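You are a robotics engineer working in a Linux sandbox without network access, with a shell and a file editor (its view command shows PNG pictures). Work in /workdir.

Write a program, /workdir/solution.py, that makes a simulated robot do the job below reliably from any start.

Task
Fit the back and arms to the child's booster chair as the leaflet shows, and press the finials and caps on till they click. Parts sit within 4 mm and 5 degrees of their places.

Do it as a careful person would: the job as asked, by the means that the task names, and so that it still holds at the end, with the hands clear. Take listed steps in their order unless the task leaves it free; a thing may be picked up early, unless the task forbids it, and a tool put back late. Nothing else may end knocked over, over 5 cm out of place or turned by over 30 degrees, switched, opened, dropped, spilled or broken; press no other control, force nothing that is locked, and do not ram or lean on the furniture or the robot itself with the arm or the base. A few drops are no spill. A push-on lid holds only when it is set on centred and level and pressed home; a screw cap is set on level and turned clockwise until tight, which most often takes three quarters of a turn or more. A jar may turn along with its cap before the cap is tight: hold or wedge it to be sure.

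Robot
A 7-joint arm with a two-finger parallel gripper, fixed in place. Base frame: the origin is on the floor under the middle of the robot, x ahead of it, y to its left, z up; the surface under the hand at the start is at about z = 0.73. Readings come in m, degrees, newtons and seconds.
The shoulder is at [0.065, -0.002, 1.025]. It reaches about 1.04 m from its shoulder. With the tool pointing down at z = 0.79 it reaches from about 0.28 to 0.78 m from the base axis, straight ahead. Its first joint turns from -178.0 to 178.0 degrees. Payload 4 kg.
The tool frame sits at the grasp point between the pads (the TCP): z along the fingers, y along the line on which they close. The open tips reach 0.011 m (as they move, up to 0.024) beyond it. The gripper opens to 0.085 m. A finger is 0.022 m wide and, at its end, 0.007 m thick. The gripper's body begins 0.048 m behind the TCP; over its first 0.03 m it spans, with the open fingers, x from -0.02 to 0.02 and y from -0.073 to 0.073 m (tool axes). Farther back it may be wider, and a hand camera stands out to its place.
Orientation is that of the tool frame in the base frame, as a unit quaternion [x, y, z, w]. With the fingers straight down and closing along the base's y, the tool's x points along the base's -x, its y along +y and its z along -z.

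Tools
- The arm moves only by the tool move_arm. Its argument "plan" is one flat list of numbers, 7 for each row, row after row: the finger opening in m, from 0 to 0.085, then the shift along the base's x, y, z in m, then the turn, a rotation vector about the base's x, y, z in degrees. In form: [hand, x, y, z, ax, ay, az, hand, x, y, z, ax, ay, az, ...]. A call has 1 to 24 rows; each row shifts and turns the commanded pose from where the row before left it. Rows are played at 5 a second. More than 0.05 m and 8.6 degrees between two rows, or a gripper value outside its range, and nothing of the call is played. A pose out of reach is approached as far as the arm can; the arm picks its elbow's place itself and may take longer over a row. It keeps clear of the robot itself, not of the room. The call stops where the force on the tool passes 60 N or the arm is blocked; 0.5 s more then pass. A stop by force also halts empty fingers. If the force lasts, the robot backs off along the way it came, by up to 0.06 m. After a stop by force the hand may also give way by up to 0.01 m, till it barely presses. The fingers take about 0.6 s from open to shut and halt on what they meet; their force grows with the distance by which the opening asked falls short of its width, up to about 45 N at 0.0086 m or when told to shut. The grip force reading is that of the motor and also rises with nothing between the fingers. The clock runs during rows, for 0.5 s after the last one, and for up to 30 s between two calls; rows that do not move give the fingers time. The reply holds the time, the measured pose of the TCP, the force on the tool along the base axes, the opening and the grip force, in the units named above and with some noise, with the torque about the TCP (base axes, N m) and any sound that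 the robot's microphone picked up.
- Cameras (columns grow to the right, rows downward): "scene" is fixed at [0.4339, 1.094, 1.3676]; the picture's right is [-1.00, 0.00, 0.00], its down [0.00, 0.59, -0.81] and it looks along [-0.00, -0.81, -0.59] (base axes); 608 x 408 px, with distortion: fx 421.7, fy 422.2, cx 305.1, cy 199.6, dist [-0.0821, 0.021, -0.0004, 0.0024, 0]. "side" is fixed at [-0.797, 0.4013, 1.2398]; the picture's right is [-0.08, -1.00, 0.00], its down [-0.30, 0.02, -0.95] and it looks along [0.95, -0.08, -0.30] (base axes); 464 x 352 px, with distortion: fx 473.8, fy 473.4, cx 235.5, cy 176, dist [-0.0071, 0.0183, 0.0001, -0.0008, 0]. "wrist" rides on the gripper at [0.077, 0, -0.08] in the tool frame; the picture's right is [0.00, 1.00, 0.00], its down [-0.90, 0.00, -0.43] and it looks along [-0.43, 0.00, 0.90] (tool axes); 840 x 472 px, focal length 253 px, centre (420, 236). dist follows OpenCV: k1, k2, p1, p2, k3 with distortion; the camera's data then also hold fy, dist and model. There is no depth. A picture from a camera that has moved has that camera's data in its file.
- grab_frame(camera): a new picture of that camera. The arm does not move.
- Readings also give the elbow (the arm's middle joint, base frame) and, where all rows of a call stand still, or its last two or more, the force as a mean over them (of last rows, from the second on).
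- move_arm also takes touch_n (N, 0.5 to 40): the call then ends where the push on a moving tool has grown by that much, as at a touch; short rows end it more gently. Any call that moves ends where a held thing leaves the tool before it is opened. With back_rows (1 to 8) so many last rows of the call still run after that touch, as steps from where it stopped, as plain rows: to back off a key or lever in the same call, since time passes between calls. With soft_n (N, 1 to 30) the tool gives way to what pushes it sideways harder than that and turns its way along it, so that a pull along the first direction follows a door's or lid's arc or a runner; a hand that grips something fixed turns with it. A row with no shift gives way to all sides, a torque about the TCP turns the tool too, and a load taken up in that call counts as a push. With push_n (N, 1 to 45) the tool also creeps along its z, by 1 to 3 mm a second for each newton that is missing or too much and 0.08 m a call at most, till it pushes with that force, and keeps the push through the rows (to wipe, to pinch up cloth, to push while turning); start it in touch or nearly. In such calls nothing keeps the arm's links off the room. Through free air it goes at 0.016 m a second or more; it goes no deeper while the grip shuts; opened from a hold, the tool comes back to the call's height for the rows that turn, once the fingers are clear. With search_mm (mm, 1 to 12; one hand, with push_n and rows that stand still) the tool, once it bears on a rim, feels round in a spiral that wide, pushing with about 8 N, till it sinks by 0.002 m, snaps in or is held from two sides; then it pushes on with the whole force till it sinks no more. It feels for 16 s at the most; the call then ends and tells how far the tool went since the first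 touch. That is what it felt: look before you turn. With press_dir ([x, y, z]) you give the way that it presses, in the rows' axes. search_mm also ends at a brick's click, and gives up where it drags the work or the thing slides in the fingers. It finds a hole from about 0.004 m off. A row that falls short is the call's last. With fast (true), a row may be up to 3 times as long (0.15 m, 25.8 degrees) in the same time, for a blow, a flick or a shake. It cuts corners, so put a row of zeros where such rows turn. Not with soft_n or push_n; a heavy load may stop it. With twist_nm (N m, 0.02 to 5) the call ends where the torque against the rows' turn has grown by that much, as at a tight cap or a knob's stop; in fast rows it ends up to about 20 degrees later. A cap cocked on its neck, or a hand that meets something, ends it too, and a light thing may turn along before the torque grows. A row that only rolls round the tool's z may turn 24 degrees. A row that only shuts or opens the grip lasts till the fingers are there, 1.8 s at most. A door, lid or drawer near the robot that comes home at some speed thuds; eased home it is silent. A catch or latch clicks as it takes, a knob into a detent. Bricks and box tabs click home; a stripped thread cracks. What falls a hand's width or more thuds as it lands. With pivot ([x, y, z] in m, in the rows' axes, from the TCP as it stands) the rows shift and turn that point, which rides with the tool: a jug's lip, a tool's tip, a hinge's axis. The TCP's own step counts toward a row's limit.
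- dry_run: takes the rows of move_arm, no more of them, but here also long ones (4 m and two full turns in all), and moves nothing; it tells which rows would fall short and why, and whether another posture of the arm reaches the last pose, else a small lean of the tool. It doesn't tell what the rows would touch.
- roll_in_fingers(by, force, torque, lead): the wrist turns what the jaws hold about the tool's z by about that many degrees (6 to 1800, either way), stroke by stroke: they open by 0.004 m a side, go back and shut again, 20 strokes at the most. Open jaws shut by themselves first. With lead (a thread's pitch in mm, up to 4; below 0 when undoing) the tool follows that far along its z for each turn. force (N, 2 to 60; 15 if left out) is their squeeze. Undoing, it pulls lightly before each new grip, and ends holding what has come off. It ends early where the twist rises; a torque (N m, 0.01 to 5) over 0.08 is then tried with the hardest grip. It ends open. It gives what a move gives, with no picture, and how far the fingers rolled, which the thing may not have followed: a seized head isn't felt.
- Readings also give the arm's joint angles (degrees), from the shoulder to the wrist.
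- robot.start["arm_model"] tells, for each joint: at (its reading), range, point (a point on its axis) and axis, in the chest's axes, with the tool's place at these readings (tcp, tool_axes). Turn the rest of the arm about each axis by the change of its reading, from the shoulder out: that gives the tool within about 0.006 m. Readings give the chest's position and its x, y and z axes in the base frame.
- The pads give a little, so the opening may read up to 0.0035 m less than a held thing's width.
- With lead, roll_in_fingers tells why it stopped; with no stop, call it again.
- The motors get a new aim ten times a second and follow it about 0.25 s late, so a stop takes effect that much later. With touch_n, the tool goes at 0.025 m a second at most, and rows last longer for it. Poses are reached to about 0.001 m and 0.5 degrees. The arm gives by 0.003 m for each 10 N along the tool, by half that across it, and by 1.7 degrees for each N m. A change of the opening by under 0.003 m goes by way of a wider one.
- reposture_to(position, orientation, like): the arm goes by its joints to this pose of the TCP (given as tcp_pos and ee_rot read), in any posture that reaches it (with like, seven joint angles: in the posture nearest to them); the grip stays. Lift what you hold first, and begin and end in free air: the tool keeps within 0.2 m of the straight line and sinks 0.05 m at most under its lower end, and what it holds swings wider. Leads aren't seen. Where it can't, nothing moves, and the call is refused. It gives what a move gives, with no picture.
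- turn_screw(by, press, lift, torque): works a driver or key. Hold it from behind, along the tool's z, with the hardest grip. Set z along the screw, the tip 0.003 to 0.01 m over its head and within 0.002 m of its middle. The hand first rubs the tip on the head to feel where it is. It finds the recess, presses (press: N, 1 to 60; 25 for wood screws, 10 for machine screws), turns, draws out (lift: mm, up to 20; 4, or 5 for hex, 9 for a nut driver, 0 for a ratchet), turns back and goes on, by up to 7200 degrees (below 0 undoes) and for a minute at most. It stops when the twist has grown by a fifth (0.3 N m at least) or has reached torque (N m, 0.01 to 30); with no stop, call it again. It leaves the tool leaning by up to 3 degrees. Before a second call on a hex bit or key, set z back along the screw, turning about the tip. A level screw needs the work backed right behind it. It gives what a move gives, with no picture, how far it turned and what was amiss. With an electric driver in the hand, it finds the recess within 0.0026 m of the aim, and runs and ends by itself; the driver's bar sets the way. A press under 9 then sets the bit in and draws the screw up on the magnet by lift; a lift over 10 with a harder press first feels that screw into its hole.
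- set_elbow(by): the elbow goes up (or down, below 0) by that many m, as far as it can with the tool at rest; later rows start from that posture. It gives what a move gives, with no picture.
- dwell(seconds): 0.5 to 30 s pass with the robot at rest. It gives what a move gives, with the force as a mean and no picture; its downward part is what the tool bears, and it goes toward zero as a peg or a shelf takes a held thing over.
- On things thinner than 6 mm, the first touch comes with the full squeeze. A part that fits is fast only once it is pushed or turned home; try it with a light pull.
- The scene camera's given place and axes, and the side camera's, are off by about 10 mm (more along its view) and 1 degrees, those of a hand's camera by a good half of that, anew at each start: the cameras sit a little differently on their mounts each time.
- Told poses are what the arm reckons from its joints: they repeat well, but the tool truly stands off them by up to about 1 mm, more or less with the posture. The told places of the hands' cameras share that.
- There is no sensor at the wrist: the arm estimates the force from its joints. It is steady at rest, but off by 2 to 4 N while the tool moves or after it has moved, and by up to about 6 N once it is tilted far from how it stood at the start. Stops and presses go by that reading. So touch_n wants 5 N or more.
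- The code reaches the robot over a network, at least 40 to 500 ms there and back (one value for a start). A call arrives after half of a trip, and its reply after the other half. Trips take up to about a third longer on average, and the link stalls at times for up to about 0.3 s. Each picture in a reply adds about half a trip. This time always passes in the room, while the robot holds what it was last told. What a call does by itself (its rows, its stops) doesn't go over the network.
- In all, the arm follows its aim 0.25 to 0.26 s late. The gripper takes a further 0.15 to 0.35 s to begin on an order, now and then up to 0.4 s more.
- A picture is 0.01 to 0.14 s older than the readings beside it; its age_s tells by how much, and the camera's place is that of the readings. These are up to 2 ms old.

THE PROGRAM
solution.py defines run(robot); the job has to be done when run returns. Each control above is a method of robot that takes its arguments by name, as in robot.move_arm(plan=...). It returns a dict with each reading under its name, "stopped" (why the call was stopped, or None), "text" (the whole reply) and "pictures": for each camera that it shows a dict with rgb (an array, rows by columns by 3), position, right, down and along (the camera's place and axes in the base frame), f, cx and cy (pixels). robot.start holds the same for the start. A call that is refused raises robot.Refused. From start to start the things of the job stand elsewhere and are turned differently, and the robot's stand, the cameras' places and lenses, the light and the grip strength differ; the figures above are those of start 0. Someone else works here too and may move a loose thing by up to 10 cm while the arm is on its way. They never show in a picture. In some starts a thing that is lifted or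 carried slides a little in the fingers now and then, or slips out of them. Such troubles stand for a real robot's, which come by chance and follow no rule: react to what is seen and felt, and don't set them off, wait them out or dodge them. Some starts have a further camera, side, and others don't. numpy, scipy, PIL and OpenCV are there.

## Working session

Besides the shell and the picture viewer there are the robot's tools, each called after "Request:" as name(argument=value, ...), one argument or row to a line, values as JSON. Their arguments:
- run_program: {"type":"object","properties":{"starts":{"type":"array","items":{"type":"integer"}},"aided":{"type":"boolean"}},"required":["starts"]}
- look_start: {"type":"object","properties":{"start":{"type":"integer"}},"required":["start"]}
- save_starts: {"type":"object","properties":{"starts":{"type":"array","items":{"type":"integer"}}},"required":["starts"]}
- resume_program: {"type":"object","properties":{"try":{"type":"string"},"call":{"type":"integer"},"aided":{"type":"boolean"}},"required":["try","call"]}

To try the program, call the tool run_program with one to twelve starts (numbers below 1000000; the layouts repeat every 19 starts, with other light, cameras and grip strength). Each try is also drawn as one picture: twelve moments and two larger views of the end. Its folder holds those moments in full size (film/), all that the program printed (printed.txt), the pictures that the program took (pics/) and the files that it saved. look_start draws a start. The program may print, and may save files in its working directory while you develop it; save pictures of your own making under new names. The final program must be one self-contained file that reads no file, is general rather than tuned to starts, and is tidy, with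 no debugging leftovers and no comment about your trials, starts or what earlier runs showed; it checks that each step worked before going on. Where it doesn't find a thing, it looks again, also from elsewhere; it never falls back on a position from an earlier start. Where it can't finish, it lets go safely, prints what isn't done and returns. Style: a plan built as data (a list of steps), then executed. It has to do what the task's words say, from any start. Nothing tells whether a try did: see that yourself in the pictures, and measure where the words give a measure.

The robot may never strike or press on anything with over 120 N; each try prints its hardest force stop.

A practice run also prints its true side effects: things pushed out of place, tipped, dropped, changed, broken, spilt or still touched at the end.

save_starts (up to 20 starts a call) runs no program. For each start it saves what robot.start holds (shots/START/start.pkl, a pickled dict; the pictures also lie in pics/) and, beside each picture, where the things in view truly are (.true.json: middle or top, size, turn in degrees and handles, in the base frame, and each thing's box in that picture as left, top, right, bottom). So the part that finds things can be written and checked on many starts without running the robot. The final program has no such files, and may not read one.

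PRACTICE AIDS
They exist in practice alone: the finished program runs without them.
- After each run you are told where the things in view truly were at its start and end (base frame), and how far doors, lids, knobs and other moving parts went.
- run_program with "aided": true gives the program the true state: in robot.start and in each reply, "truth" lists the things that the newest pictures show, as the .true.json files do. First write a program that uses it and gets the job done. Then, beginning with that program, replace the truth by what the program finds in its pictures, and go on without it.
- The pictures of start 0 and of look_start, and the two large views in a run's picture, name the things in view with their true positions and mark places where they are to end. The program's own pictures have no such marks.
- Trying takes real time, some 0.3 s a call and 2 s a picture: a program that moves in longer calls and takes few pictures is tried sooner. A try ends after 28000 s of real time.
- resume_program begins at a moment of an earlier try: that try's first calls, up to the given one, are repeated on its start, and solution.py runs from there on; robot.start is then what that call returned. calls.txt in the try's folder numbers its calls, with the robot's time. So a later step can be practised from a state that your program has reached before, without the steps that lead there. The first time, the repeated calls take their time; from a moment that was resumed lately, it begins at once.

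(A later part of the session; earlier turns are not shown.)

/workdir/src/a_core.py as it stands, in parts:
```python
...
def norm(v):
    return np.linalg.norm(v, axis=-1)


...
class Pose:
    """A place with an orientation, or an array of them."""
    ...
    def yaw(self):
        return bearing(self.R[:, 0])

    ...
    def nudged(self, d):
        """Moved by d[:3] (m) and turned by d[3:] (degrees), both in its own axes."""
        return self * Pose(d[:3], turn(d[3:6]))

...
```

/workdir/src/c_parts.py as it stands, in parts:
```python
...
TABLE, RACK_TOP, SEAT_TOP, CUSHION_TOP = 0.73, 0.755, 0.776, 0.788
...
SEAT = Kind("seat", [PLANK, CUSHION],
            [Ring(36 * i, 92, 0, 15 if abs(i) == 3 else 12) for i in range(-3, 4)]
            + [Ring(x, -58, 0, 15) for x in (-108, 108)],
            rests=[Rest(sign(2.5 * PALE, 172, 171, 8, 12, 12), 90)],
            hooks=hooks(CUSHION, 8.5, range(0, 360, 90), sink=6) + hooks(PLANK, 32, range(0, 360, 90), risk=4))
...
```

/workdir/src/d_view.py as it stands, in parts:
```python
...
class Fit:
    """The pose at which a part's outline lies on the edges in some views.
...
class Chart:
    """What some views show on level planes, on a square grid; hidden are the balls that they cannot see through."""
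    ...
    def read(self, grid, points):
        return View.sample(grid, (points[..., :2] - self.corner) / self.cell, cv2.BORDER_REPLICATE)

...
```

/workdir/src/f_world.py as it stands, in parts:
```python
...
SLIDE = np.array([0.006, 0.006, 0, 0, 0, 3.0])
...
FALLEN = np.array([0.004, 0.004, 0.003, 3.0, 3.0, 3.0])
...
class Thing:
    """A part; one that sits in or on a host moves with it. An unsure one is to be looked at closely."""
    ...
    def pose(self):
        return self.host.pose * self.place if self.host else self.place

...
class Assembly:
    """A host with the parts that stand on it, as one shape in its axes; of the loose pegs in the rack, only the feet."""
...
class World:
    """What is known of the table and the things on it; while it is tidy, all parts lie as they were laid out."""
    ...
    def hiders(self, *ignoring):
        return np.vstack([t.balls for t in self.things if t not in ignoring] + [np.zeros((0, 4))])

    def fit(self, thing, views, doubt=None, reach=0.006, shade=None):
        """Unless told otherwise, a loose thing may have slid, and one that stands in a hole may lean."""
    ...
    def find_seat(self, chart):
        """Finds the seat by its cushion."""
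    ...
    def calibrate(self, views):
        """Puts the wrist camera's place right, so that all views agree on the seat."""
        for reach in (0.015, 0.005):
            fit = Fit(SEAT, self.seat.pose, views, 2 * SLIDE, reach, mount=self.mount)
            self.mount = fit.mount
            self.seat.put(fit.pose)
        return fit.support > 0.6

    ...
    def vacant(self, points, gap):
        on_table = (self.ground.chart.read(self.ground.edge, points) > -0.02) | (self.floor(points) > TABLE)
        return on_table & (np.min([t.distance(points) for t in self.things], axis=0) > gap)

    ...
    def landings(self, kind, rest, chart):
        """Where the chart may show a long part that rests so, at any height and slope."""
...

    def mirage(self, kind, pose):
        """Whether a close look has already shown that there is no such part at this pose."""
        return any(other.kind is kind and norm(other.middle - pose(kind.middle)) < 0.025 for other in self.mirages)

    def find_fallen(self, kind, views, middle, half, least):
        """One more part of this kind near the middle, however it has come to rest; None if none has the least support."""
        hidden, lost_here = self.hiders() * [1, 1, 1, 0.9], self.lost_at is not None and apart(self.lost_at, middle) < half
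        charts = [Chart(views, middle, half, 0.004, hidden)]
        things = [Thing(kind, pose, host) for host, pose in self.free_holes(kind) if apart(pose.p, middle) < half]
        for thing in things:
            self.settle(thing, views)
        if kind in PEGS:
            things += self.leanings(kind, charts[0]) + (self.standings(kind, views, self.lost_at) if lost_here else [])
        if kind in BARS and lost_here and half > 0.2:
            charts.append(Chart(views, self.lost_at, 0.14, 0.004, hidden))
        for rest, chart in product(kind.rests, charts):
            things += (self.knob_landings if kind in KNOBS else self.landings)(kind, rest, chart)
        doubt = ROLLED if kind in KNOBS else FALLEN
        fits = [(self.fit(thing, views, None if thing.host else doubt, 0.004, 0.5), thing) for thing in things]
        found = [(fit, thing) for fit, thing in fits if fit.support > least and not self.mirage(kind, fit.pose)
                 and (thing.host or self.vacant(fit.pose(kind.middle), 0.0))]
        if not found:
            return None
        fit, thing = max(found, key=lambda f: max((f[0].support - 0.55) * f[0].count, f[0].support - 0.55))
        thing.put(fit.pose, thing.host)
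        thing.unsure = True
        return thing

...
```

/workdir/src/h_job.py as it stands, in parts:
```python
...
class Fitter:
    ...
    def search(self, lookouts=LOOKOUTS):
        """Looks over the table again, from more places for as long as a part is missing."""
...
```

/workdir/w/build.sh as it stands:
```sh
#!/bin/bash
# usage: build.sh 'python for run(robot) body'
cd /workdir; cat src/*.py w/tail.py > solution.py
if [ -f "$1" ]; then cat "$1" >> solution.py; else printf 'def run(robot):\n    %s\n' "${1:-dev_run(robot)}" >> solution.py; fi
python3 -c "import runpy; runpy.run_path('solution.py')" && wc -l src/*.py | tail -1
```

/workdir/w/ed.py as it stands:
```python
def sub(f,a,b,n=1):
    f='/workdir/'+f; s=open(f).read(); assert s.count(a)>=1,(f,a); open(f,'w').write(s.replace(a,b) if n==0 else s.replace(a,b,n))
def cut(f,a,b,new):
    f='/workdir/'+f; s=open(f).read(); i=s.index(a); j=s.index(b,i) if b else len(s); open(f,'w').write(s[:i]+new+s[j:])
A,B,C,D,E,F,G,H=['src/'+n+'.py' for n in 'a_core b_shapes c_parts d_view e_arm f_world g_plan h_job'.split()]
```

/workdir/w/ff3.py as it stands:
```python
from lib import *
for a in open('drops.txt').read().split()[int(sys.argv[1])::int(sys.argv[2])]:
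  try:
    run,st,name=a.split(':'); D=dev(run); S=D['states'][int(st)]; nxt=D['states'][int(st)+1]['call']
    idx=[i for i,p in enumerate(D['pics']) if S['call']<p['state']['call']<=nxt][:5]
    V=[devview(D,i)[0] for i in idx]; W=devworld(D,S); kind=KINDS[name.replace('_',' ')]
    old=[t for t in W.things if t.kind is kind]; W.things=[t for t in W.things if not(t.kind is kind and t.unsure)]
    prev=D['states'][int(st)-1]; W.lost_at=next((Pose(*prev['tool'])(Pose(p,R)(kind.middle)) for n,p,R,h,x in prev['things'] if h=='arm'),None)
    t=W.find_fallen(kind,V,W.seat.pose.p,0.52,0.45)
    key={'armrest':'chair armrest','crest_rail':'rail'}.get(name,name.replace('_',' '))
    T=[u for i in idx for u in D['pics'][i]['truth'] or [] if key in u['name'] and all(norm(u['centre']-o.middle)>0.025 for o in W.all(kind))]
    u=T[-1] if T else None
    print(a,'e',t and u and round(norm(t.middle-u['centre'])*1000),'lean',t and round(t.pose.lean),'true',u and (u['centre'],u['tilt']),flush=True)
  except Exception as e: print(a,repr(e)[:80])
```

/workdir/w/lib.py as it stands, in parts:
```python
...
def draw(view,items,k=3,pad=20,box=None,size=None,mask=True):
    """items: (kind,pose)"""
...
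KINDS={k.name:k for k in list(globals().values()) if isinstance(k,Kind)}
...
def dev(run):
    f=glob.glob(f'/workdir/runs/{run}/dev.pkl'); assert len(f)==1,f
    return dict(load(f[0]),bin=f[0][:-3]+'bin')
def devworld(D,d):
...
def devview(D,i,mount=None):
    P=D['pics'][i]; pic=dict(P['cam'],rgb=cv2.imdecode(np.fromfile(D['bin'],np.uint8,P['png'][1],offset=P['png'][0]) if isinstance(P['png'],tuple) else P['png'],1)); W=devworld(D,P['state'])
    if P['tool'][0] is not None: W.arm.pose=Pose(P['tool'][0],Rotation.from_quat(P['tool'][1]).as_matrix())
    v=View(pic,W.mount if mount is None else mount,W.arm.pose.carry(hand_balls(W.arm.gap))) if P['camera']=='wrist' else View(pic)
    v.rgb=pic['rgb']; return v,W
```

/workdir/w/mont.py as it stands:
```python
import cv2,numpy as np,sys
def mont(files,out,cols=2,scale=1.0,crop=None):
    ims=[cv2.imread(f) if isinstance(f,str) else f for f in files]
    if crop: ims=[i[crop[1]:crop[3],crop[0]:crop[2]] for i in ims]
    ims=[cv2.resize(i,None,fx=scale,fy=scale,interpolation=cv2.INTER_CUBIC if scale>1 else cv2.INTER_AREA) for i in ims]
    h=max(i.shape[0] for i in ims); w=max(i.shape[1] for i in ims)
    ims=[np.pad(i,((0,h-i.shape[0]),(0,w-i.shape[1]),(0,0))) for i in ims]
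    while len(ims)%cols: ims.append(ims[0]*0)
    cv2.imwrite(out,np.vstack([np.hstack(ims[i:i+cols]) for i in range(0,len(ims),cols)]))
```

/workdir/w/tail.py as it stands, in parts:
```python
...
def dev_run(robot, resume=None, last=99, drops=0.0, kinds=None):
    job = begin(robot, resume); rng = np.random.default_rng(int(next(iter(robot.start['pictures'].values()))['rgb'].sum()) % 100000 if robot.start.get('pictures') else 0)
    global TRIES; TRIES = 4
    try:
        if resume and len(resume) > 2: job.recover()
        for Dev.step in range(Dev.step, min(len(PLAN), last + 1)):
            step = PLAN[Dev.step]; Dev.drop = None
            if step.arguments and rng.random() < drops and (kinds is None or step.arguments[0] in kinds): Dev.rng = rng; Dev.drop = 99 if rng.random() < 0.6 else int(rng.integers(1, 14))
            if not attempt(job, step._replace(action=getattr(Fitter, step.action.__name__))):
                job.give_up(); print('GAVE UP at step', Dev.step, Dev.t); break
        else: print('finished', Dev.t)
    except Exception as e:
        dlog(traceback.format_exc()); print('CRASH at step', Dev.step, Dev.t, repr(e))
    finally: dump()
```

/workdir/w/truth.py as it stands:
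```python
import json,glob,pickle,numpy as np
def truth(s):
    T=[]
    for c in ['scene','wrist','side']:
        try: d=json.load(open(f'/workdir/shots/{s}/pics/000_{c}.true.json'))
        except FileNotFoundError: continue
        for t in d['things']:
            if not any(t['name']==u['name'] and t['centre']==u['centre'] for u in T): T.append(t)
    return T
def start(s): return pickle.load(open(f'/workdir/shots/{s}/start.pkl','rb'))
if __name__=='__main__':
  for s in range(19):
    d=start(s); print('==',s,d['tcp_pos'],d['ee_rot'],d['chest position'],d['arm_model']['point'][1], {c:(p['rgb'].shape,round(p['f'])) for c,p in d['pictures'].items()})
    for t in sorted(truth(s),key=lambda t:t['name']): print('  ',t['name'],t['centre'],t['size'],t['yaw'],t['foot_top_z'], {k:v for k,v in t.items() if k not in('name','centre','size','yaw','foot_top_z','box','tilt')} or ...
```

```bash
cd /workdir/w; awk '/state 61\)/{f=1} f' ../runs/062_start269/dev.txt | grep "==\|!!\|find_fallen" | head -12 | cut -c1-120; cat > t11.py <<'E'
from lib import *
ims=[]
for a in sys.argv[1:]:
    run,st,name=a.split(':'); D=dev(run); S=D['states'][int(st)]; nxt=D['states'][int(st)+1]['call']
    idx=[i for i,p in enumerate(D['pics']) if S['call']<p['state']['call']<=nxt][:5]
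    V=[devview(D,i)[0] for i in idx]; W=devworld(D,S); kind=KINDS[name.replace('_',' ')]
    W.things=[t for t in W.things if not(t.kind is kind and t.unsure)]
    prev=D['states'][int(st)-1]; W.lost_at=next((Pose(*prev['tool'])(Pose(p,R)(kind.middle)) for n,p,R,h,x in prev['things'] if h=='arm'),None)
    hidden=W.hiders()*[1,1,1,.9]; charts=[Chart(V,W.seat.pose.p,0.52,0.004,hidden),Chart(V,W.lost_at,0.14,0.004,hidden)]
    for rest,ch in product(kind.rests,charts):
        fs=sorted([W.fit(t,V,FALLEN,0.004,0.5) for t in W.landings(kind,rest,ch)],key=lambda f:-(f.support-.55)*f.count)
        print(a,[(float(round(f.support,2)),float(round(f.ends,2)),f.count,round(f.pose.lean),f.pose(kind.middle).round(3).tolist()) for f in fs[:2]])
    t=W.find_fallen(kind,V,W.seat.pose.p,0.52,0.45)
    ims.append(np.hstack([cv2.resize(draw(v,[(kind,t.pose)],k=1,box=(0,0,840,472),mask=False),(700,393)) for v in (V[0],V[2])]))
cv2.imwrite('a.png',np.vstack(ims))
E
python t11.py 046_start224:45:armrest 062_start269:61:armrest 052_start255:35:armrest
```

```text
[202 385.7] == search (state 61)
[212 399.6]     find_fallen armrest [0.334 0.736 0.728] lean 106 None TRUE e305 t0
[212 399.6]     find_fallen cap [0.249 0.464 0.738] lean 0 None TRUE e1 t0
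[212 399.6] == look_closely (state 62) armrest
[223 443.7]     find_fallen None
[223 443.7] == look_closely (state 63) cap
[239 478.9]     find_fallen cap [0.249 0.464 0.739] lean 0 None TRUE e1 t0
[249 494.8]     find_fallen armrest [0.39  0.321 0.792] lean 0 None TRUE e2 t180
[249 494.8] == look_closely (state 64) armrest
[265 550.1]     find_fallen armrest [0.39  0.322 0.793] lean 0 None TRUE e1 t180
[265 550.1] == fit (state 65) armrest 
[265 550.1] == take (state 66) cost 1.0 armrest 0 None
046_start224:45:armrest [(0.64, 0.39, 497, 8, [0.234, 0.888, 0.738]), (0.64, 0.37, 498, 8, [0.235, 0.888, 0.738])]
046_start224:45:armrest [(0.61, 0.04, 277, 6, [0.567, 0.471, 0.723]), (0.59, 0.12, 271, 6, [0.576, 0.461, 0.723])]
046_start224:45:armrest [(0.58, 0.35, 400, 94, [0.267, 0.88, 0.73]), (0.57, 0.34, 398, 95, [0.262, 0.875, 0.729])]
046_start224:45:armrest [(0.52, 0.33, 548, 91, [0.451, 0.516, 0.802]), (0.5, 0.38, 547, 90, [0.451, 0.515, 0.803])]
062_start269:61:armrest [(0.66, 0.19, 483, 3, [0.361, 0.797, 0.78]), (0.66, 0.23, 477, 3, [0.373, 0.808, 0.78])]
062_start269:61:armrest [(0.6, 0.25, 358, 12, [0.388, 0.481, 0.789]), (0.56, 0.1, 436, 2, [0.173, 0.514, 0.726])]
062_start269:61:armrest [(0.73, 0.28, 399, 81, [0.359, 0.803, 0.786]), (0.73, 0.25, 401, 81, [0.358, 0.803, 0.785])]
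062_start269:61:armrest [(0.53, 0.22, 342, 85, [0.293, 0.726, 0.753]), (0.5, 0.23, 345, 87, [0.294, 0.724, 0.754])]
052_start255:35:armrest [(0.58, 0.29, 514, 11, [0.179, 0.833, 0.736]), (0.57, 0.33, 508, 10, [0.179, 0.833, 0.736])]
052_start255:35:armrest [(0.59, 0.57, 443, 4, [0.201, 0.507, 0.744]), (0.59, 0.54, 448, 2, [0.201, 0.507, 0.744])]
052_start255:35:armrest [(0.6, 0.41, 432, 82, [0.24, 0.771, 0.778]), (0.59, 0.41, 443, 81, [0.226, 0.757, 0.778])]
052_start255:35:armrest [(0.57, 0.29, 227, 85, [0.224, 0.515, 0.69]), (0.57, 0.25, 238, 84, [0.223, 0.515, 0.689])]
```

View /workdir/w/a.png

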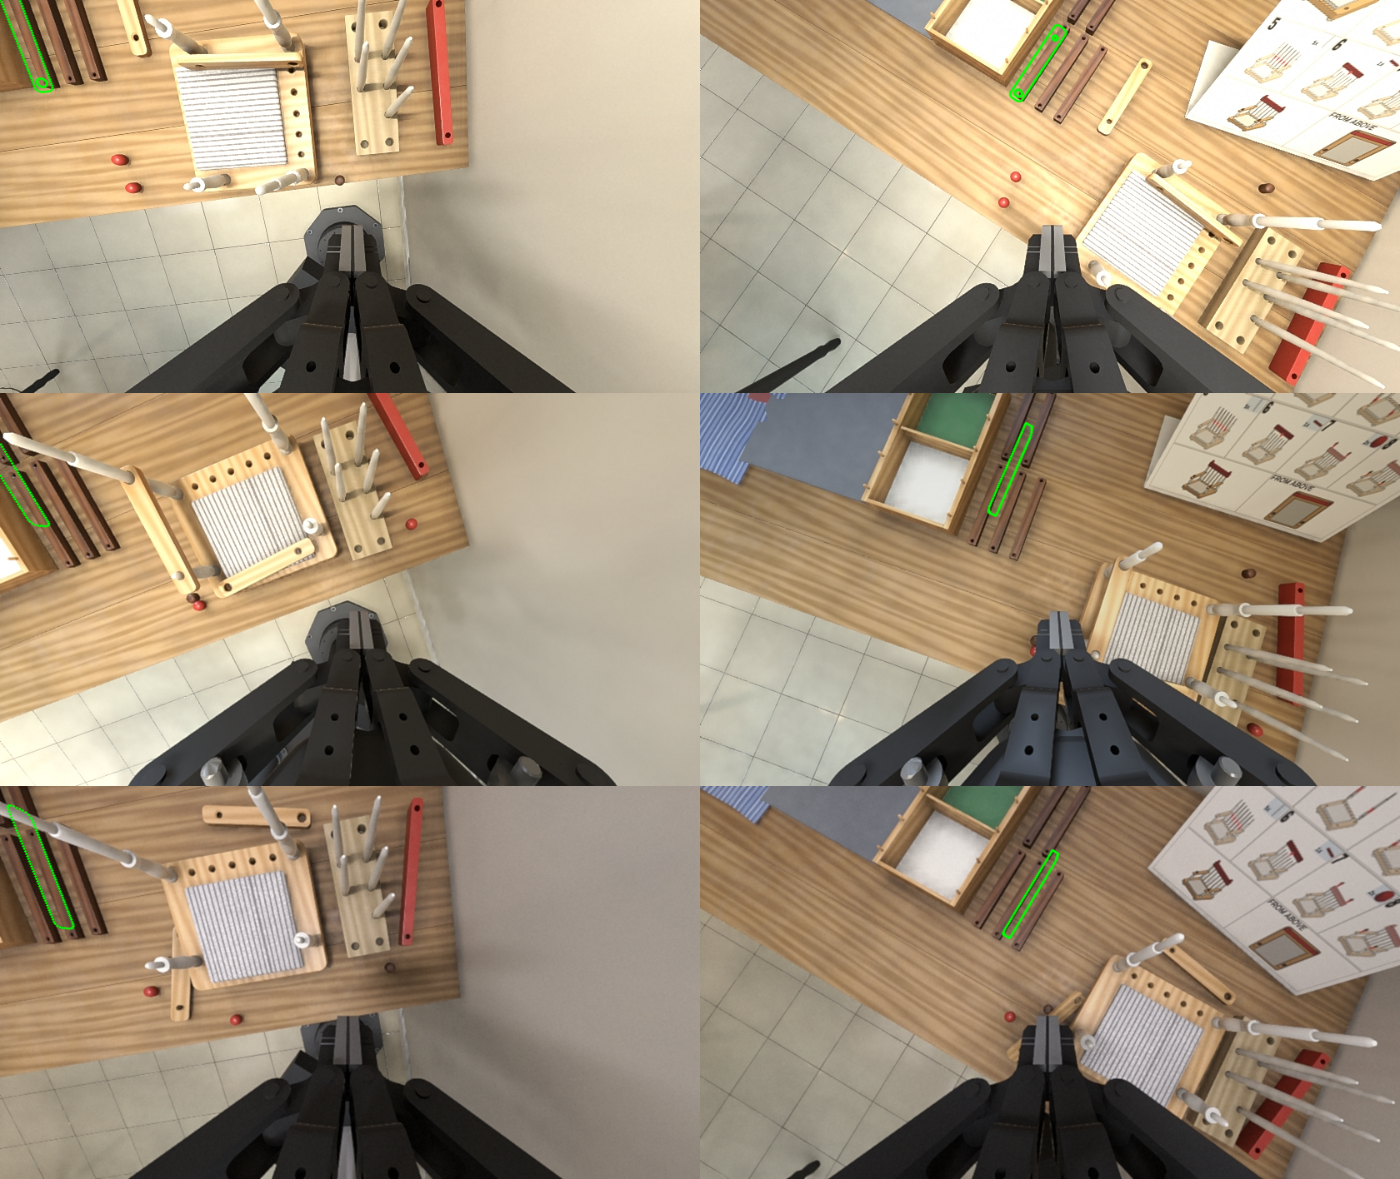

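```bash
cd /workdir/w; cat > t12.py <<'E'
from lib import *
for run,st,p in (('046_start224',45,[0.234, 0.888, 0.738]),('046_start224',45,[0.267, 0.88, 0.73]),('062_start269',61,[0.361, 0.797, 0.78]),('062_start269',61,[0.334,0.736,0.728]),('052_start255',35,[0.179, 0.833, 0.736]),('052_start255',35,[0.24, 0.771, 0.778])):
    D=dev(run); W=devworld(D,D['states'][st]); G=W.ground; p=np.array([p]); print(run,G.chart.read(G.clutter,p).round(3),G.chart.read(G.edge,p).round(3))
ims=[]
for run in ('046_start224','062_start269','052_start255'):
    D=dev(run); G=devworld(D,D['states'][5]).ground; ims.append(np.dstack([(G.clutter<0)*255,(G.edge<0)*120,np.zeros(G.edge.shape)]).astype(np.uint8)[::-1])
cv2.imwrite('a.png',np.hstack(ims))
E
python t12.py
```

```text
046_start224 [-0.04] [0.102]
046_start224 [-0.067] [0.133]
062_start269 [-0.048] [0.152]
062_start269 [-0.044] [0.173]
052_start255 [-0.035] [0.109]
052_start255 [-0.038] [0.195]
```

```bash
cd /workdir/w; python - <<'E'
from ed import *
cut(F,"    def mirage(self, kind, pose):","    def find_fallen(",'''    def mirage(self, thing, pose):
        """Whether the part can't be at this pose: within another, amid clutter, or where a close look showed none."""
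        middle = pose(thing.kind.middle)
        if not (thing.host or (self.vacant(middle, 0.0) and self.ground.chart.read(self.ground.clutter, middle) > -0.025)):
            return True
        return any(other.kind is thing.kind and norm(other.middle - middle) < 0.025 for other in self.mirages)

''')
sub(F,'''not self.mirage(kind, fit.pose)
                 and (thing.host or self.vacant(fit.pose(kind.middle), 0.0))]''','''not self.mirage(thing, fit.pose)]''')
E
grep armrest drops.txt > d2.txt; mv drops.txt drops_all.txt; cp d2.txt drops.txt; (python ff3.py 0 2 > n0.txt & python ff3.py 1 2 > n1.txt; wait); cat n0.txt n1.txt | sort | grep -v " e [0-3] " | cut -c1-110;  cd ..; awk 'length>124{print FILENAME": "FNR": "length}' src/*.py
```

```text
046_start224:45:armrest e 154 lean 6 true ([0.441, 0.509, 0.803], 90)
052_start253:65:armrest e 933 lean 1 true ([0.677, 0.451, 0.006], 180)
062_start269:61:armrest e 477 lean 86 true ([0.391, 0.322, 0.794], 180)
062_start275:35:armrest e 494 lean 89 true ([0.108, 0.438, 0.736], 180)
```

```bash
cd /workdir; sed -i 's/global TRIES; TRIES = 4/global TRIES; TRIES = 6/' w/tail.py; w/build.sh 'dev_run(robot,drops=0.2)'; python -c "import ast;ast.parse(open('solution.py').read())"; python -m pyflakes solution.py 2>/dev/null | head
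```

```text
  2305 total
```

Request:
run_program(
  starts=[276,277,278,279,280,281,282,283],
  aided=true,
)

```text
start 276: the program ran to its end; ended at 1319 s after 660 calls; force stops 0; side effects: none; picture: runs/063_start276/film.png
truly, at the start (base frame, m): booster chair seat middle [0.404, 0.454, 0.759], turned -43.0 degrees; chair back post middle [0.601, 0.31, 0.844], turned -47.0 degrees; chair back post middle [0.568, 0.345, 0.844], turned -47.0 degrees; chair arm post middle [0.455, 0.173, 0.795], turned -47.0 degrees; chair arm post middle [0.422, 0.208, 0.795], turned -47.0 degrees; chair spindle middle [0.564, 0.276, 0.826], turned -47.0 degrees; chair spindle middle [0.531, 0.311, 0.826], turned -47.0 degrees; chair spindle middle [0.528, 0.241, 0.826], turned -47.0 degrees; chair spindle middle [0.495, 0.276, 0.826], turned -47.0 degrees; chair spindle middle [0.492, 0.207, 0.826], turned -47.0 degrees; chair armrest middle [0.325, 0.621, 0.736], turned -43.0 degrees; chair armrest middle [0.124, 0.577, 0.736], turned 111.0 degrees; red crest rail middle [0.596, 0.193, 0.747], turned -134.0 degrees; red chair finial middle [0.191, 0.388, 0.741], turned -158.0 degrees; red chair finial middle [0.437, 0.658, 0.741], turned -84.0 degrees; dark armrest cap middle [0.195, 0.496, 0.738], turned 85.0 degrees
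truly, at the end (base frame, m): booster chair seat middle [0.404, 0.454, 0.759], turned -43.0 degrees; chair back post middle [0.546, 0.449, 0.864], turned -30.0 degrees; chair back post middle [0.387, 0.595, 0.864], turned 74.0 degrees; chair arm post middle [0.444, 0.339, 0.815], turned -27.0 degrees; chair arm post middle [0.285, 0.484, 0.815], turned -8.0 degrees; chair spindle middle [0.492, 0.498, 0.846], turned 32.0 degrees; chair spindle middle [0.519, 0.473, 0.846], turned 32.0 degrees; chair spindle middle [0.466, 0.522, 0.846], turned 69.0 degrees; chair spindle middle [0.44, 0.546, 0.846], turned -76.0 degrees; chair spindle middle [0.413, 0.571, 0.846], turned 47.0 degrees; chair armrest middle [0.49, 0.389, 0.857], turned -43.0 degrees; chair armrest middle [0.331, 0.534, 0.857], turned -42.0 degrees; red crest rail middle [0.466, 0.522, 0.943], turned 137.0 degrees; red chair finial middle [0.546, 0.449, 0.971], turned -150.0 degrees; red chair finial middle [0.387, 0.595, 0.971], turned -81.0 degrees; dark armrest cap middle [0.285, 0.484, 0.872], turned 61.0 degrees
Trying to fit the back post at -108 mm: forced drop.
Trying to fit the back post at -108 mm: the back post is not between the fingers.
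Trying to fit the back post at -108 mm: the back post is not where it was.
Trying to fit the armrest at -108 mm: forced drop.
Trying to fit the spindle at 0 mm: forced drop.
Trying to fit the spindle at 0 mm: the spindle is not between the fingers.
Trying to fit the spindle at -36 mm: forced drop.
Trying to fit the finial at 108 mm: forced drop.
finished 1318.7

start 277: the program ran to its end; ended at 1721 s after 885 calls; force stops 0; side effects: none; picture: runs/063_start277/film.png
truly, at the start (base frame, m): booster chair seat middle [0.308, 0.466, 0.759], turned -45.0 degrees; chair back post middle [0.589, 0.356, 0.844], turned -48.0 degrees; chair back post middle [0.557, 0.392, 0.844], turned -48.0 degrees; chair arm post middle [0.441, 0.222, 0.795], turned -48.0 degrees; chair arm post middle [0.409, 0.258, 0.795], turned -48.0 degrees; chair spindle middle [0.552, 0.323, 0.826], turned -48.0 degrees; chair spindle middle [0.52, 0.358, 0.826], turned -48.0 degrees; chair spindle middle [0.515, 0.289, 0.826], turned -48.0 degrees; chair spindle middle [0.483, 0.325, 0.826], turned -48.0 degrees; chair spindle middle [0.478, 0.256, 0.826], turned -48.0 degrees; chair armrest middle [0.302, 0.696, 0.736], turned -42.0 degrees; chair armrest middle [0.223, 0.732, 0.736], turned -42.0 degrees; red crest rail middle [0.544, 0.552, 0.747], turned -25.0 degrees; red chair finial middle [0.142, 0.583, 0.741], turned 173.0 degrees; red chair finial middle [0.362, 0.619, 0.741], turned 161.0 degrees; dark armrest cap middle [0.179, 0.365, 0.738], turned -118.0 degrees
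truly, at the end (base frame, m): booster chair seat middle [0.308, 0.466, 0.759], turned -45.0 degrees; chair back post middle [0.45, 0.455, 0.864], turned -30.0 degrees; chair back post middle [0.297, 0.608, 0.864], turned 0.0 degrees; chair arm post middle [0.344, 0.349, 0.815], turned -30.0 degrees; chair arm post middle [0.191, 0.502, 0.815], turned 51.0 degrees; chair spindle middle [0.423, 0.48, 0.846], turned 33.0 degrees; chair spindle middle [0.322, 0.582, 0.846], turned 169.0 degrees; chair spindle middle [0.373, 0.531, 0.846], turned -16.0 degrees; chair spindle middle [0.348, 0.557, 0.846], turned 15.0 degrees; chair spindle middle [0.399, 0.506, 0.846], turned 32.0 degrees; chair armrest middle [0.239, 0.55, 0.857], turned -45.0 degrees; chair armrest middle [0.392, 0.397, 0.857], turned -45.0 degrees; red crest rail middle [0.007, 0.603, 0.74], turned -55.0 degrees; red chair finial middle [0.142, 0.583, 0.741], turned 173.0 degrees; red chair finial middle [0.24, 0.783, 0.741], turned -110.0 degrees; dark armrest cap middle [0.179, 0.365, 0.738], turned -118.0 degrees
Trying to fit the arm post at -108 mm: forced drop.
Trying to fit the armrest at -108 mm: the armrest has moved along its length.
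Trying to fit the armrest at 108 mm: forced drop.
Trying to fit the spindle at -72 mm: forced drop.
Trying to fit the crest rail at 0 mm: forced drop.
Trying to fit the crest rail at 0 mm: there is no way to bring the crest rail to its place.
Trying to fit the crest rail at 0 mm: there is no way to bring the crest rail to its place.
Trying to fit the crest rail at 0 mm: there is no way to bring the crest rail to its place.
Trying to fit the crest rail at 0 mm: there is no way to bring the crest rail to its place.
Trying to fit the crest rail at 0 mm: there is no way to bring the crest rail to its place.
GAVE UP at step 14 1720.8

start 278: the program ran to its end; ended at 590 s after 355 calls; force stops 0; side effects: none; picture: runs/063_start278/film.png
truly, at the start (base frame, m): booster chair seat middle [0.431, 0.424, 0.759], turned -121.0 degrees; chair back post middle [0.662, 0.314, 0.844], turned -44.0 degrees; chair back post middle [0.627, 0.347, 0.844], turned -44.0 degrees; chair arm post middle [0.523, 0.17, 0.795], turned -44.0 degrees; chair arm post middle [0.488, 0.203, 0.795], turned -44.0 degrees; chair spindle middle [0.627, 0.278, 0.826], turned -44.0 degrees; chair spindle middle [0.593, 0.311, 0.826], turned -44.0 degrees; chair spindle middle [0.592, 0.242, 0.826], turned -44.0 degrees; chair spindle middle [0.558, 0.275, 0.826], turned -44.0 degrees; chair spindle middle [0.558, 0.206, 0.826], turned -44.0 degrees; chair armrest middle [0.656, 0.509, 0.736], turned -122.0 degrees; chair armrest middle [0.384, 0.662, 0.736], turned 151.0 degrees; red crest rail middle [0.689, 0.253, 0.747], turned -141.0 degrees; red chair finial middle [0.189, 0.517, 0.741], turned -54.0 degrees; red chair finial middle [0.203, 0.443, 0.741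], turned -40.0 degrees; dark armrest cap middle [0.358, 0.237, 0.738], turned 51.0 degrees
truly, at the end (base frame, m): booster chair seat middle [0.4, 0.372, 0.759], turned -120.0 degrees; chair back post middle [0.424, 0.232, 0.864], turned -45.0 degrees; chair back post middle [0.534, 0.418, 0.864], turned -31.0 degrees; chair arm post middle [0.404, 0.494, 0.815], turned 0.0 degrees; chair arm post middle [0.295, 0.308, 0.815], turned 1.0 degrees; chair spindle middle [0.461, 0.294, 0.846], turned -46.0 degrees; chair spindle middle [0.515, 0.387, 0.846], turned -31.0 degrees; chair spindle middle [0.442, 0.263, 0.846], turned -30.0 degrees; chair spindle middle [0.479, 0.325, 0.846], turned -30.0 degrees; chair spindle middle [0.497, 0.356, 0.846], turned -16.0 degrees; chair armrest middle [0.463, 0.46, 0.857], turned -121.0 degrees; chair armrest middle [0.353, 0.274, 0.857], turned -121.0 degrees; red crest rail middle [0.479, 0.325, 0.943], turned -121.0 degrees; red chair finial middle [0.534, 0.418, 0.971], turned -84.0 degrees; red chair finial middle [0.424, 0.232, 0.971], turned -84.0 degrees; dark armrest cap middle [0.404, 0.494, 0.872], turned 51.0 degrees
finished 589.2

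start 279: the program ran to its end; ended at 988 s after 329 calls; force stops 0; side effects: none; picture: runs/063_start279/film.png
truly, at the start (base frame, m): booster chair seat middle [0.535, 0.451, 0.759], turned 47.0 degrees; chair back post middle [0.637, 0.234, 0.844], turned -48.0 degrees; chair back post middle [0.605, 0.27, 0.844], turned -48.0 degrees; chair arm post middle [0.488, 0.1, 0.795], turned -48.0 degrees; chair arm post middle [0.456, 0.136, 0.795], turned -48.0 degrees; chair spindle middle [0.599, 0.2, 0.826], turned -48.0 degrees; chair spindle middle [0.567, 0.236, 0.826], turned -48.0 degrees; chair spindle middle [0.562, 0.167, 0.826], turned -48.0 degrees; chair spindle middle [0.53, 0.203, 0.826], turned -48.0 degrees; chair spindle middle [0.525, 0.134, 0.826], turned -48.0 degrees; chair armrest middle [0.465, 0.631, 0.736], turned 136.0 degrees; chair armrest middle [0.389, 0.668, 0.736], turned -36.0 degrees; red crest rail middle [0.753, 0.187, 0.747], turned 52.0 degrees; red chair finial middle [0.594, 0.079, 0.741], turned 140.0 degrees; red chair finial middle [0.327, 0.329, 0.741], turned -106.0 degrees; dark armrest cap middle [0.647, 0.326, 0.738], turned 67.0 degrees
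truly, at the end (base frame, m): booster chair seat middle [0.452, 0.364, 0.759], turned 47.0 degrees; chair back post middle [0.311, 0.349, 0.864], turned -14.0 degrees; chair back post middle [0.109, -0.147, 0.057], turned 150.0 degrees; chair arm post middle [0.488, 0.1, 0.795], turned -48.0 degrees; chair arm post middle [0.456, 0.136, 0.795], turned -48.0 degrees; chair spindle middle [0.599, 0.2, 0.826], turned -48.0 degrees; chair spindle middle [0.567, 0.236, 0.826], turned -48.0 degrees; chair spindle middle [0.562, 0.167, 0.826], turned -48.0 degrees; chair spindle middle [0.53, 0.203, 0.826], turned -48.0 degrees; chair spindle middle [0.525, 0.134, 0.826], turned -48.0 degrees; chair armrest middle [0.465, 0.631, 0.736], turned 136.0 degrees; chair armrest middle [0.389, 0.668, 0.736], turned -36.0 degrees; red crest rail middle [0.703, 0.219, 0.747], turned 49.0 degrees; red chair finial middle [0.594, 0.079, 0.741], turned 140.0 degrees; red chair finial middle [0.313, 0.465, 0.741], turned -74.0 degrees; dark armrest cap middle [0.647, 0.326, 0.738], turned 67.0 degrees
Trying to fit the back post at -108 mm: forced drop.
Trying to fit the back post at 108 mm: no back post was found.
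Trying to fit the back post at 108 mm: no back post was found.
Trying to fit the back post at 108 mm: no back post was found.
Trying to fit the back post at 108 mm: no back post was found.
Trying to fit the back post at 108 mm: no back post was found.
Trying to fit the back post at 108 mm: no back post was found.
GAVE UP at step 4 987.5

start 280: the program ran to its end; ended at 177 s after 108 calls; force stops 0; side effects: none; picture: runs/063_start280/film.png
truly, at the start (base frame, m): booster chair seat middle [0.401, 0.404, 0.759], turned -44.0 degrees; chair back post middle [0.69, 0.325, 0.844], turned -54.0 degrees; chair back post middle [0.662, 0.364, 0.844], turned -54.0 degrees; chair arm post middle [0.528, 0.208, 0.795], turned -54.0 degrees; chair arm post middle [0.5, 0.247, 0.795], turned -54.0 degrees; chair spindle middle [0.65, 0.296, 0.826], turned -54.0 degrees; chair spindle middle [0.622, 0.335, 0.826], turned -54.0 degrees; chair spindle middle [0.609, 0.267, 0.826], turned -54.0 degrees; chair spindle middle [0.581, 0.306, 0.826], turned -54.0 degrees; chair spindle middle [0.569, 0.237, 0.826], turned -54.0 degrees; chair armrest middle [0.259, 0.576, 0.736], turned 134.0 degrees; chair armrest middle [0.438, 0.659, 0.736], turned -133.0 degrees; red crest rail middle [0.637, 0.171, 0.747], turned -134.0 degrees; red chair finial middle [0.42, 0.158, 0.741], turned 175.0 degrees; red chair finial middle [0.131, 0.439, 0.741], turned 173.0 degrees; dark armrest cap middle [0.485, 0.075, 0.738], turned -179.0 degrees
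truly, at the end (base frame, m): booster chair seat middle [0.401, 0.404, 0.759], turned -44.0 degrees; chair back post middle [0.69, 0.325, 0.844], turned -54.0 degrees; chair back post middle [0.662, 0.364, 0.844], turned -54.0 degrees; chair arm post middle [0.528, 0.208, 0.795], turned -54.0 degrees; chair arm post middle [0.5, 0.247, 0.795], turned -54.0 degrees; chair spindle middle [0.65, 0.296, 0.826], turned -54.0 degrees; chair spindle middle [0.622, 0.335, 0.826], turned -54.0 degrees; chair spindle middle [0.609, 0.267, 0.826], turned -54.0 degrees; chair spindle middle [0.581, 0.306, 0.826], turned -54.0 degrees; chair spindle middle [0.569, 0.237, 0.826], turned -54.0 degrees; chair armrest middle [0.259, 0.576, 0.736], turned 134.0 degrees; chair armrest middle [0.438, 0.659, 0.736], turned -133.0 degrees; red crest rail middle [0.637, 0.171, 0.747], turned -134.0 degrees; red chair finial middle [0.42, 0.158, 0.741], turned 175.0 degrees; red chair finial middle [0.131, 0.439, 0.741], turned 173.0 degrees; dark armrest cap middle [0.485, 0.075, 0.738], turned -179.0 degrees
Trying to find the parts: the seat was not found.
Trying to find the parts: the seat was not found.
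Trying to find the parts: the seat was not found.
Trying to find the parts: the seat was not found.
Trying to find the parts: the seat was not found.
Trying to find the parts: the seat was not found.
GAVE UP at step 0 176.7

start 281: the program ran to its end; ended at 1027 s after 345 calls; force stops 0; side effects: booster arm post0 on the floor; picture: runs/063_start281/film.png
truly, at the start (base frame, m): booster chair seat middle [0.462, 0.543, 0.759], turned -139.0 degrees; chair back post middle [0.642, 0.373, 0.844], turned -47.0 degrees; chair back post middle [0.61, 0.408, 0.844], turned -47.0 degrees; chair arm post middle [0.495, 0.237, 0.795], turned -47.0 degrees; chair arm post middle [0.463, 0.273, 0.795], turned -47.0 degrees; chair spindle middle [0.606, 0.339, 0.826], turned -47.0 degrees; chair spindle middle [0.573, 0.374, 0.826], turned -47.0 degrees; chair spindle middle [0.569, 0.305, 0.826], turned -47.0 degrees; chair spindle middle [0.536, 0.34, 0.826], turned -47.0 degrees; chair spindle middle [0.532, 0.271, 0.826], turned -47.0 degrees; chair armrest middle [0.406, 0.773, 0.736], turned -45.0 degrees; chair armrest middle [0.237, 0.639, 0.736], turned 133.0 degrees; red crest rail middle [0.644, 0.238, 0.747], turned 47.0 degrees; red chair finial middle [0.275, 0.589, 0.741], turned -86.0 degrees; red chair finial middle [0.357, 0.396, 0.741], turned 96.0 degrees; dark armrest cap middle [0.375, 0.268, 0.738], turned -69.0 degrees
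truly, at the end (base frame, m): booster chair seat middle [0.366, 0.473, 0.759], turned -139.0 degrees; chair back post middle [0.346, 0.333, 0.864], turned -19.0 degrees; chair back post middle [0.508, 0.476, 0.864], turned -37.0 degrees; chair arm post middle [0.065, 0.295, 0.012], turned -145.0 degrees; chair arm post middle [0.409, 0.588, 0.815], turned -19.0 degrees; chair spindle middle [0.606, 0.339, 0.826], turned -47.0 degrees; chair spindle middle [0.573, 0.374, 0.826], turned -47.0 degrees; chair spindle middle [0.569, 0.305, 0.826], turned -47.0 degrees; chair spindle middle [0.536, 0.34, 0.826], turned -47.0 degrees; chair spindle middle [0.532, 0.271, 0.826], turned -47.0 degrees; chair armrest middle [0.406, 0.773, 0.736], turned -45.0 degrees; chair armrest middle [0.237, 0.639, 0.736], turned 133.0 degrees; red crest rail middle [0.644, 0.238, 0.747], turned 47.0 degrees; red chair finial middle [0.174, 0.67, 0.741], turned -110.0 degrees; red chair finial middle [0.099, 0.603, 0.741], turned 122.0 degrees; dark armrest cap middle [0.375, 0.268, 0.738], turned -69.0 degrees
Trying to fit the arm post at 108 mm: the part slipped out of the fingers.
Trying to fit the arm post at 108 mm: no arm post was found.
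Trying to fit the arm post at 108 mm: no arm post was found.
Trying to fit the arm post at 108 mm: the arm post is not where it was.
Trying to fit the arm post at 108 mm: no arm post was found.
Trying to fit the arm post at 108 mm: no arm post was found.
GAVE UP at step 6 1027.2

start 282: the program ran to its end; ended at 1114 s after 508 calls; force stops 0; side effects: none; picture: runs/063_start282/film.png
truly, at the start (base frame, m): booster chair seat middle [0.506, 0.364, 0.759], turned -47.0 degrees; chair back post middle [0.725, 0.26, 0.844], turned -43.0 degrees; chair back post middle [0.69, 0.292, 0.844], turned -43.0 degrees; chair arm post middle [0.589, 0.113, 0.795], turned -43.0 degrees; chair arm post middle [0.553, 0.146, 0.795], turned -43.0 degrees; chair spindle middle [0.691, 0.223, 0.826], turned -43.0 degrees; chair spindle middle [0.656, 0.256, 0.826], turned -43.0 degrees; chair spindle middle [0.657, 0.186, 0.826], turned -43.0 degrees; chair spindle middle [0.621, 0.219, 0.826], turned -43.0 degrees; chair spindle middle [0.623, 0.15, 0.826], turned -43.0 degrees; chair armrest middle [0.528, 0.698, 0.736], turned -46.0 degrees; chair armrest middle [0.641, 0.537, 0.736], turned -148.0 degrees; red crest rail middle [0.711, 0.119, 0.747], turned -138.0 degrees; red chair finial middle [0.301, 0.508, 0.741], turned -84.0 degrees; red chair finial middle [0.363, 0.289, 0.741], turned -1.0 degrees; dark armrest cap middle [0.468, 0.153, 0.738], turned -90.0 degrees
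truly, at the end (base frame, m): booster chair seat middle [0.49, 0.35, 0.759], turned -47.0 degrees; chair back post middle [0.632, 0.334, 0.864], turned -33.0 degrees; chair back post middle [0.485, 0.492, 0.864], turned -15.0 degrees; chair arm post middle [0.521, 0.232, 0.815], turned -18.0 degrees; chair arm post middle [0.375, 0.39, 0.815], turned -2.0 degrees; chair spindle middle [0.607, 0.36, 0.846], turned -92.0 degrees; chair spindle middle [0.509, 0.466, 0.846], turned -78.0 degrees; chair spindle middle [0.558, 0.413, 0.846], turned -17.0 degrees; chair spindle middle [0.582, 0.387, 0.846], turned -78.0 degrees; chair spindle middle [0.533, 0.439, 0.846], turned 43.0 degrees; chair armrest middle [0.424, 0.436, 0.857], turned -47.0 degrees; chair armrest middle [0.571, 0.278, 0.857], turned -47.0 degrees; red crest rail middle [0.558, 0.413, 0.943], turned 133.0 degrees; red chair finial middle [0.485, 0.492, 0.971], turned -87.0 degrees; red chair finial middle [0.632, 0.333, 0.971], turned -90.0 degrees; dark armrest cap middle [0.521, 0.232, 0.872], turned 28.0 degrees
Trying to fit the armrest at -108 mm: forced drop.
Trying to fit the armrest at 108 mm: forced drop.
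finished 1113.1

start 283: the program ran to its end; ended at 1416 s after 700 calls; force stops 0; side effects: booster knob0 on the floor; picture: runs/063_start283/film.png
truly, at the start (base frame, m): booster chair seat middle [0.687, 0.089, 0.759], turned -171.0 degrees; chair back post middle [0.716, -0.145, 0.844], turned -89.0 degrees; chair back post middle [0.715, -0.097, 0.844], turned -89.0 degrees; chair arm post middle [0.516, -0.149, 0.795], turned -89.0 degrees; chair arm post middle [0.515, -0.101, 0.795], turned -89.0 degrees; chair spindle middle [0.666, -0.146, 0.826], turned -89.0 degrees; chair spindle middle [0.665, -0.098, 0.826], turned -89.0 degrees; chair spindle middle [0.616, -0.147, 0.826], turned -89.0 degrees; chair spindle middle [0.615, -0.099, 0.826], turned -89.0 degrees; chair spindle middle [0.566, -0.148, 0.826], turned -89.0 degrees; chair armrest middle [0.62, 0.266, 0.736], turned -96.0 degrees; chair armrest middle [0.717, 0.348, 0.736], turned 80.0 degrees; red crest rail middle [0.581, -0.227, 0.747], turned 2.0 degrees; red chair finial middle [0.557, 0.387, 0.741], turned -176.0 degrees; red chair finial middle [0.469, 0.067, 0.741], turned 132.0 degrees; dark armrest cap middle [0.392, 0.105, 0.738], turned -171.0 degrees
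truly, at the end (base frame, m): booster chair seat middle [0.532, 0.087, 0.759], turned -175.0 degrees; chair back post middle [0.432, -0.013, 0.864], turned -81.0 degrees; chair back post middle [0.647, 0.004, 0.864], turned -85.0 degrees; chair arm post middle [0.635, 0.153, 0.815], turned 112.0 degrees; chair arm post middle [0.419, 0.136, 0.815], turned -74.0 degrees; chair spindle middle [0.539, -0.005, 0.846], turned -86.0 degrees; chair spindle middle [0.575, -0.002, 0.846], turned -85.0 degrees; chair spindle middle [0.503, -0.007, 0.846], turned 61.0 degrees; chair spindle middle [0.467, -0.01, 0.846], turned -101.0 degrees; chair spindle middle [0.611, 0.001, 0.846], turned -85.0 degrees; chair armrest middle [0.64, 0.085, 0.857], turned -176.0 degrees; chair armrest middle [0.425, 0.068, 0.857], turned -175.0 degrees; red crest rail middle [0.539, -0.005, 0.943], turned 4.0 degrees; red chair finial middle [0.287, -0.007, 0.011], turned 48.0 degrees; red chair finial middle [0.647, 0.004, 0.971], turned 121.0 degrees; dark armrest cap middle [0.569, 0.278, 0.738], turned 113.0 degrees
Trying to fit the arm post at -108 mm: forced drop.
Trying to fit the spindle at -36 mm: the spindle does not sit in its place.
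Trying to fit the spindle at 36 mm: forced drop.
Trying to fit the finial at 108 mm: forced drop.
Trying to fit the finial at 108 mm: no finial was found.
Trying to fit the finial at 108 mm: no finial was found.
Trying to fit the finial at 108 mm: no finial was found.
Trying to fit the finial at 108 mm: no finial was found.
Trying to fit the finial at 108 mm: no finial was found.
GAVE UP at step 16 1415.6
```

```bash
cd /workdir/w; head -32 ../runs/063_start280/dev.txt | cut -c1-150; cat > t13.py <<'E'
from lib import *
D=dev('063_start280'); V=[devview(D,j,np.zeros(6))[0] for j in range(len(D['pics'])) if D['pics'][j]['camera']=='wrist'][1:6]
cv2.imwrite('a.png',np.vstack([np.hstack([cv2.resize(v.rgb[...,::-1],(700,393)) for v in V[k:k+2]]) for k in (0,2)]))
W=World(); seat=np.array([0.401,0.404,SEAT_TOP]); ch=Chart(V[1:3],seat,0.2,0.005)
for sc,c in ch.search(*SEAT.rests[0][:2],SEAT_TOP,most=2):
    for q in range(4):
        g=c.nudged([0,0,0,0,0,90*q]).nudged([0,0.018,0,0,0,0]); f=Fit(SEAT,g,ch.views,2*SLIDE,0.012,mount=np.zeros(6))
        for v in V: v.pose=v.told
        h=Fit(Assembly(Thing(SEAT,g),[]),g,ch.views,2*SLIDE,0.012,mount=np.zeros(6))
        for v in V: v.pose=v.told
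        print(round(sc,2),g.p.round(3),g.yaw.round(),round(f.support,2),f.count,round(h.support,2),h.count,h.pose.p.round(3))
print(W.find_seat(ch)); print(W.calibrate(V), W.mount)
E
python t13.py
```

```text
[  0   0.0] == survey (state 0)
[  1   0.0] PIC 0 scene
[  2   0.0] PIC 1 wrist
[  3   0.0] PIC 2 side
[  4   4.8]   move 10  [0.3294 1.0704] [58 41  0  0] F [1.0, 0.4, -1.7] T [0.15, 0.28, 0.01] gap 85.2 elb -3
[  5   6.9]   move 6  [0.3295 1.0707] [52 42  0  0] F [-1.6, 0.2, -2.1] T [0.16, -0.12, 0.16] gap 85.2 elb -2
[  6  10.1]   repo 0  [0.3296 1.0706] [52  0  0  0] F [-1.1, 1.3, -0.1] T [0.06, 0.17, 0.07] gap 85.2 elb -1
[  7  12.6]   move 4  [0.4095 1.0799] [32  0 15  0] F [-0.6, 0.6, -0.9] T [0.18, -0.04, -0.01] gap 0.0 elb 0
[  8  12.6] PIC 3 wrist
[  9  15.4]   move 3  [0.5496 1.0801] [35  0 30  0] F [-1.0, 1.7, -2.5] T [0.06, -0.08, 0.29] gap 0.0 elb 14
[ 10  15.4] PIC 4 wrist
[ 11  18.6]   move 8  [0.5513 1.0802] [72  0 30  0] F [0.7, -3.7, -0.7] T [0.51, 0.27, 0.13] gap 0.0 elb -3
[ 12  18.6] PIC 5 wrist
[ 13  20.7]   move 3  [0.4091 1.0809] [74  0 16  0] F [0.8, 0.1, -1.1] T [0.19, 0.12, -0.12] gap 0.0 elb -5
[ 14  20.7] PIC 6 wrist
[ 15  24.4]   move 11  [0.4805 1.0094] [ 52 -70  -1   0] F [-2.7, -1.5, -0.8] T [0.38, -0.19, 0.15] gap 0.0 elb 32
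[ 16  24.4] PIC 7 wrist
[ 16  24.4]     find_seat False
[ 16  24.4] !!  survey the seat was not found
[ 16  24.4] == recover (state 1)
[ 17  26.9]   move 1  [0.4802 1.0096] [ 52 -70  -1   0] F [-2.3, -1.8, -2.9] T [0.38, -0.24, 0.04] gap 18.0 elb 32
[ 18  29.6]   move 5  [0.4802 1.0993] [ 52 -70  -1   0] F [-0.4, 0.5, -3.0] T [0.17, 0.01, 0.1] gap 18.0 elb 27
[ 18  29.6] == survey (state 2)
[ 19  29.6] PIC 8 scene
[ 20  29.6] PIC 9 wrist
[ 21  29.6] PIC 10 side
[ 22  33.4]   move 4  [0.3297 1.07  ] [ 52 -70  -1   0] F [-0.3, 0.3, -0.2] T [0.15, 0.11, 0.07] gap 18.0 elb 0
[ 23  35.5]   move 6  [0.3302 1.0699] [ 52 -70  -1   0] F [-0.8, 1.2, -0.8] T [0.02, 0.07, 0.02] gap 18.0 elb 0
[ 24  40.0]   repo 0  [0.3304 1.0697] [52  0  0  0] F [1.4, -2.1, -1.4] T [0.53, 0.29, -0.04] gap 18.0 elb -4
[ 25  41.9]   move 4  [0.4099 1.08  ] [32  0 15  0] F [-2.0, -0.5, -0.9] T [0.35, -0.14, 0.14] gap 0.0 elb -1
[ 26  41.9] PIC 11 wrist
[ 27  44.1]   move 3  [0.5501 1.079 ] [35  0 30  0] F [-1.7, -1.1, -0.8] T [0.24, -0.29, 0.12] gap 0.0 elb 4
0.53 [0.418 0.427 0.776] 44.0 0.26 706 0.26 704 [0.402 0.421 0.776]
0.53 [0.418 0.401 0.776] 134.0 0.44 573 0.44 573 [0.405 0.388 0.776]
0.53 [0.444 0.401 0.776] -136.0 0.32 678 0.31 680 [0.447 0.396 0.776]
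0.53 [0.444 0.427 0.776] -46.0 0.23 808 0.26 816 [0.428 0.421 0.776]
0.38 [0.398 0.446 0.776] 48.0 0.26 747 0.26 747 [0.388 0.45  0.776]
0.38 [0.399 0.421 0.776] 138.0 0.39 593 0.39 588 [0.394 0.413 0.776]
0.38 [0.424 0.422 0.776] -132.0 0.23 689 0.24 686 [0.41  0.403 0.776]
0.38 [0.423 0.447 0.776] -42.0 0.22 818 0.22 813 [0.413 0.433 0.776]
False
False [-0.00021554  0.00023958  0.0001523  -0.07193239 -0.07620501  0.01924476]
```

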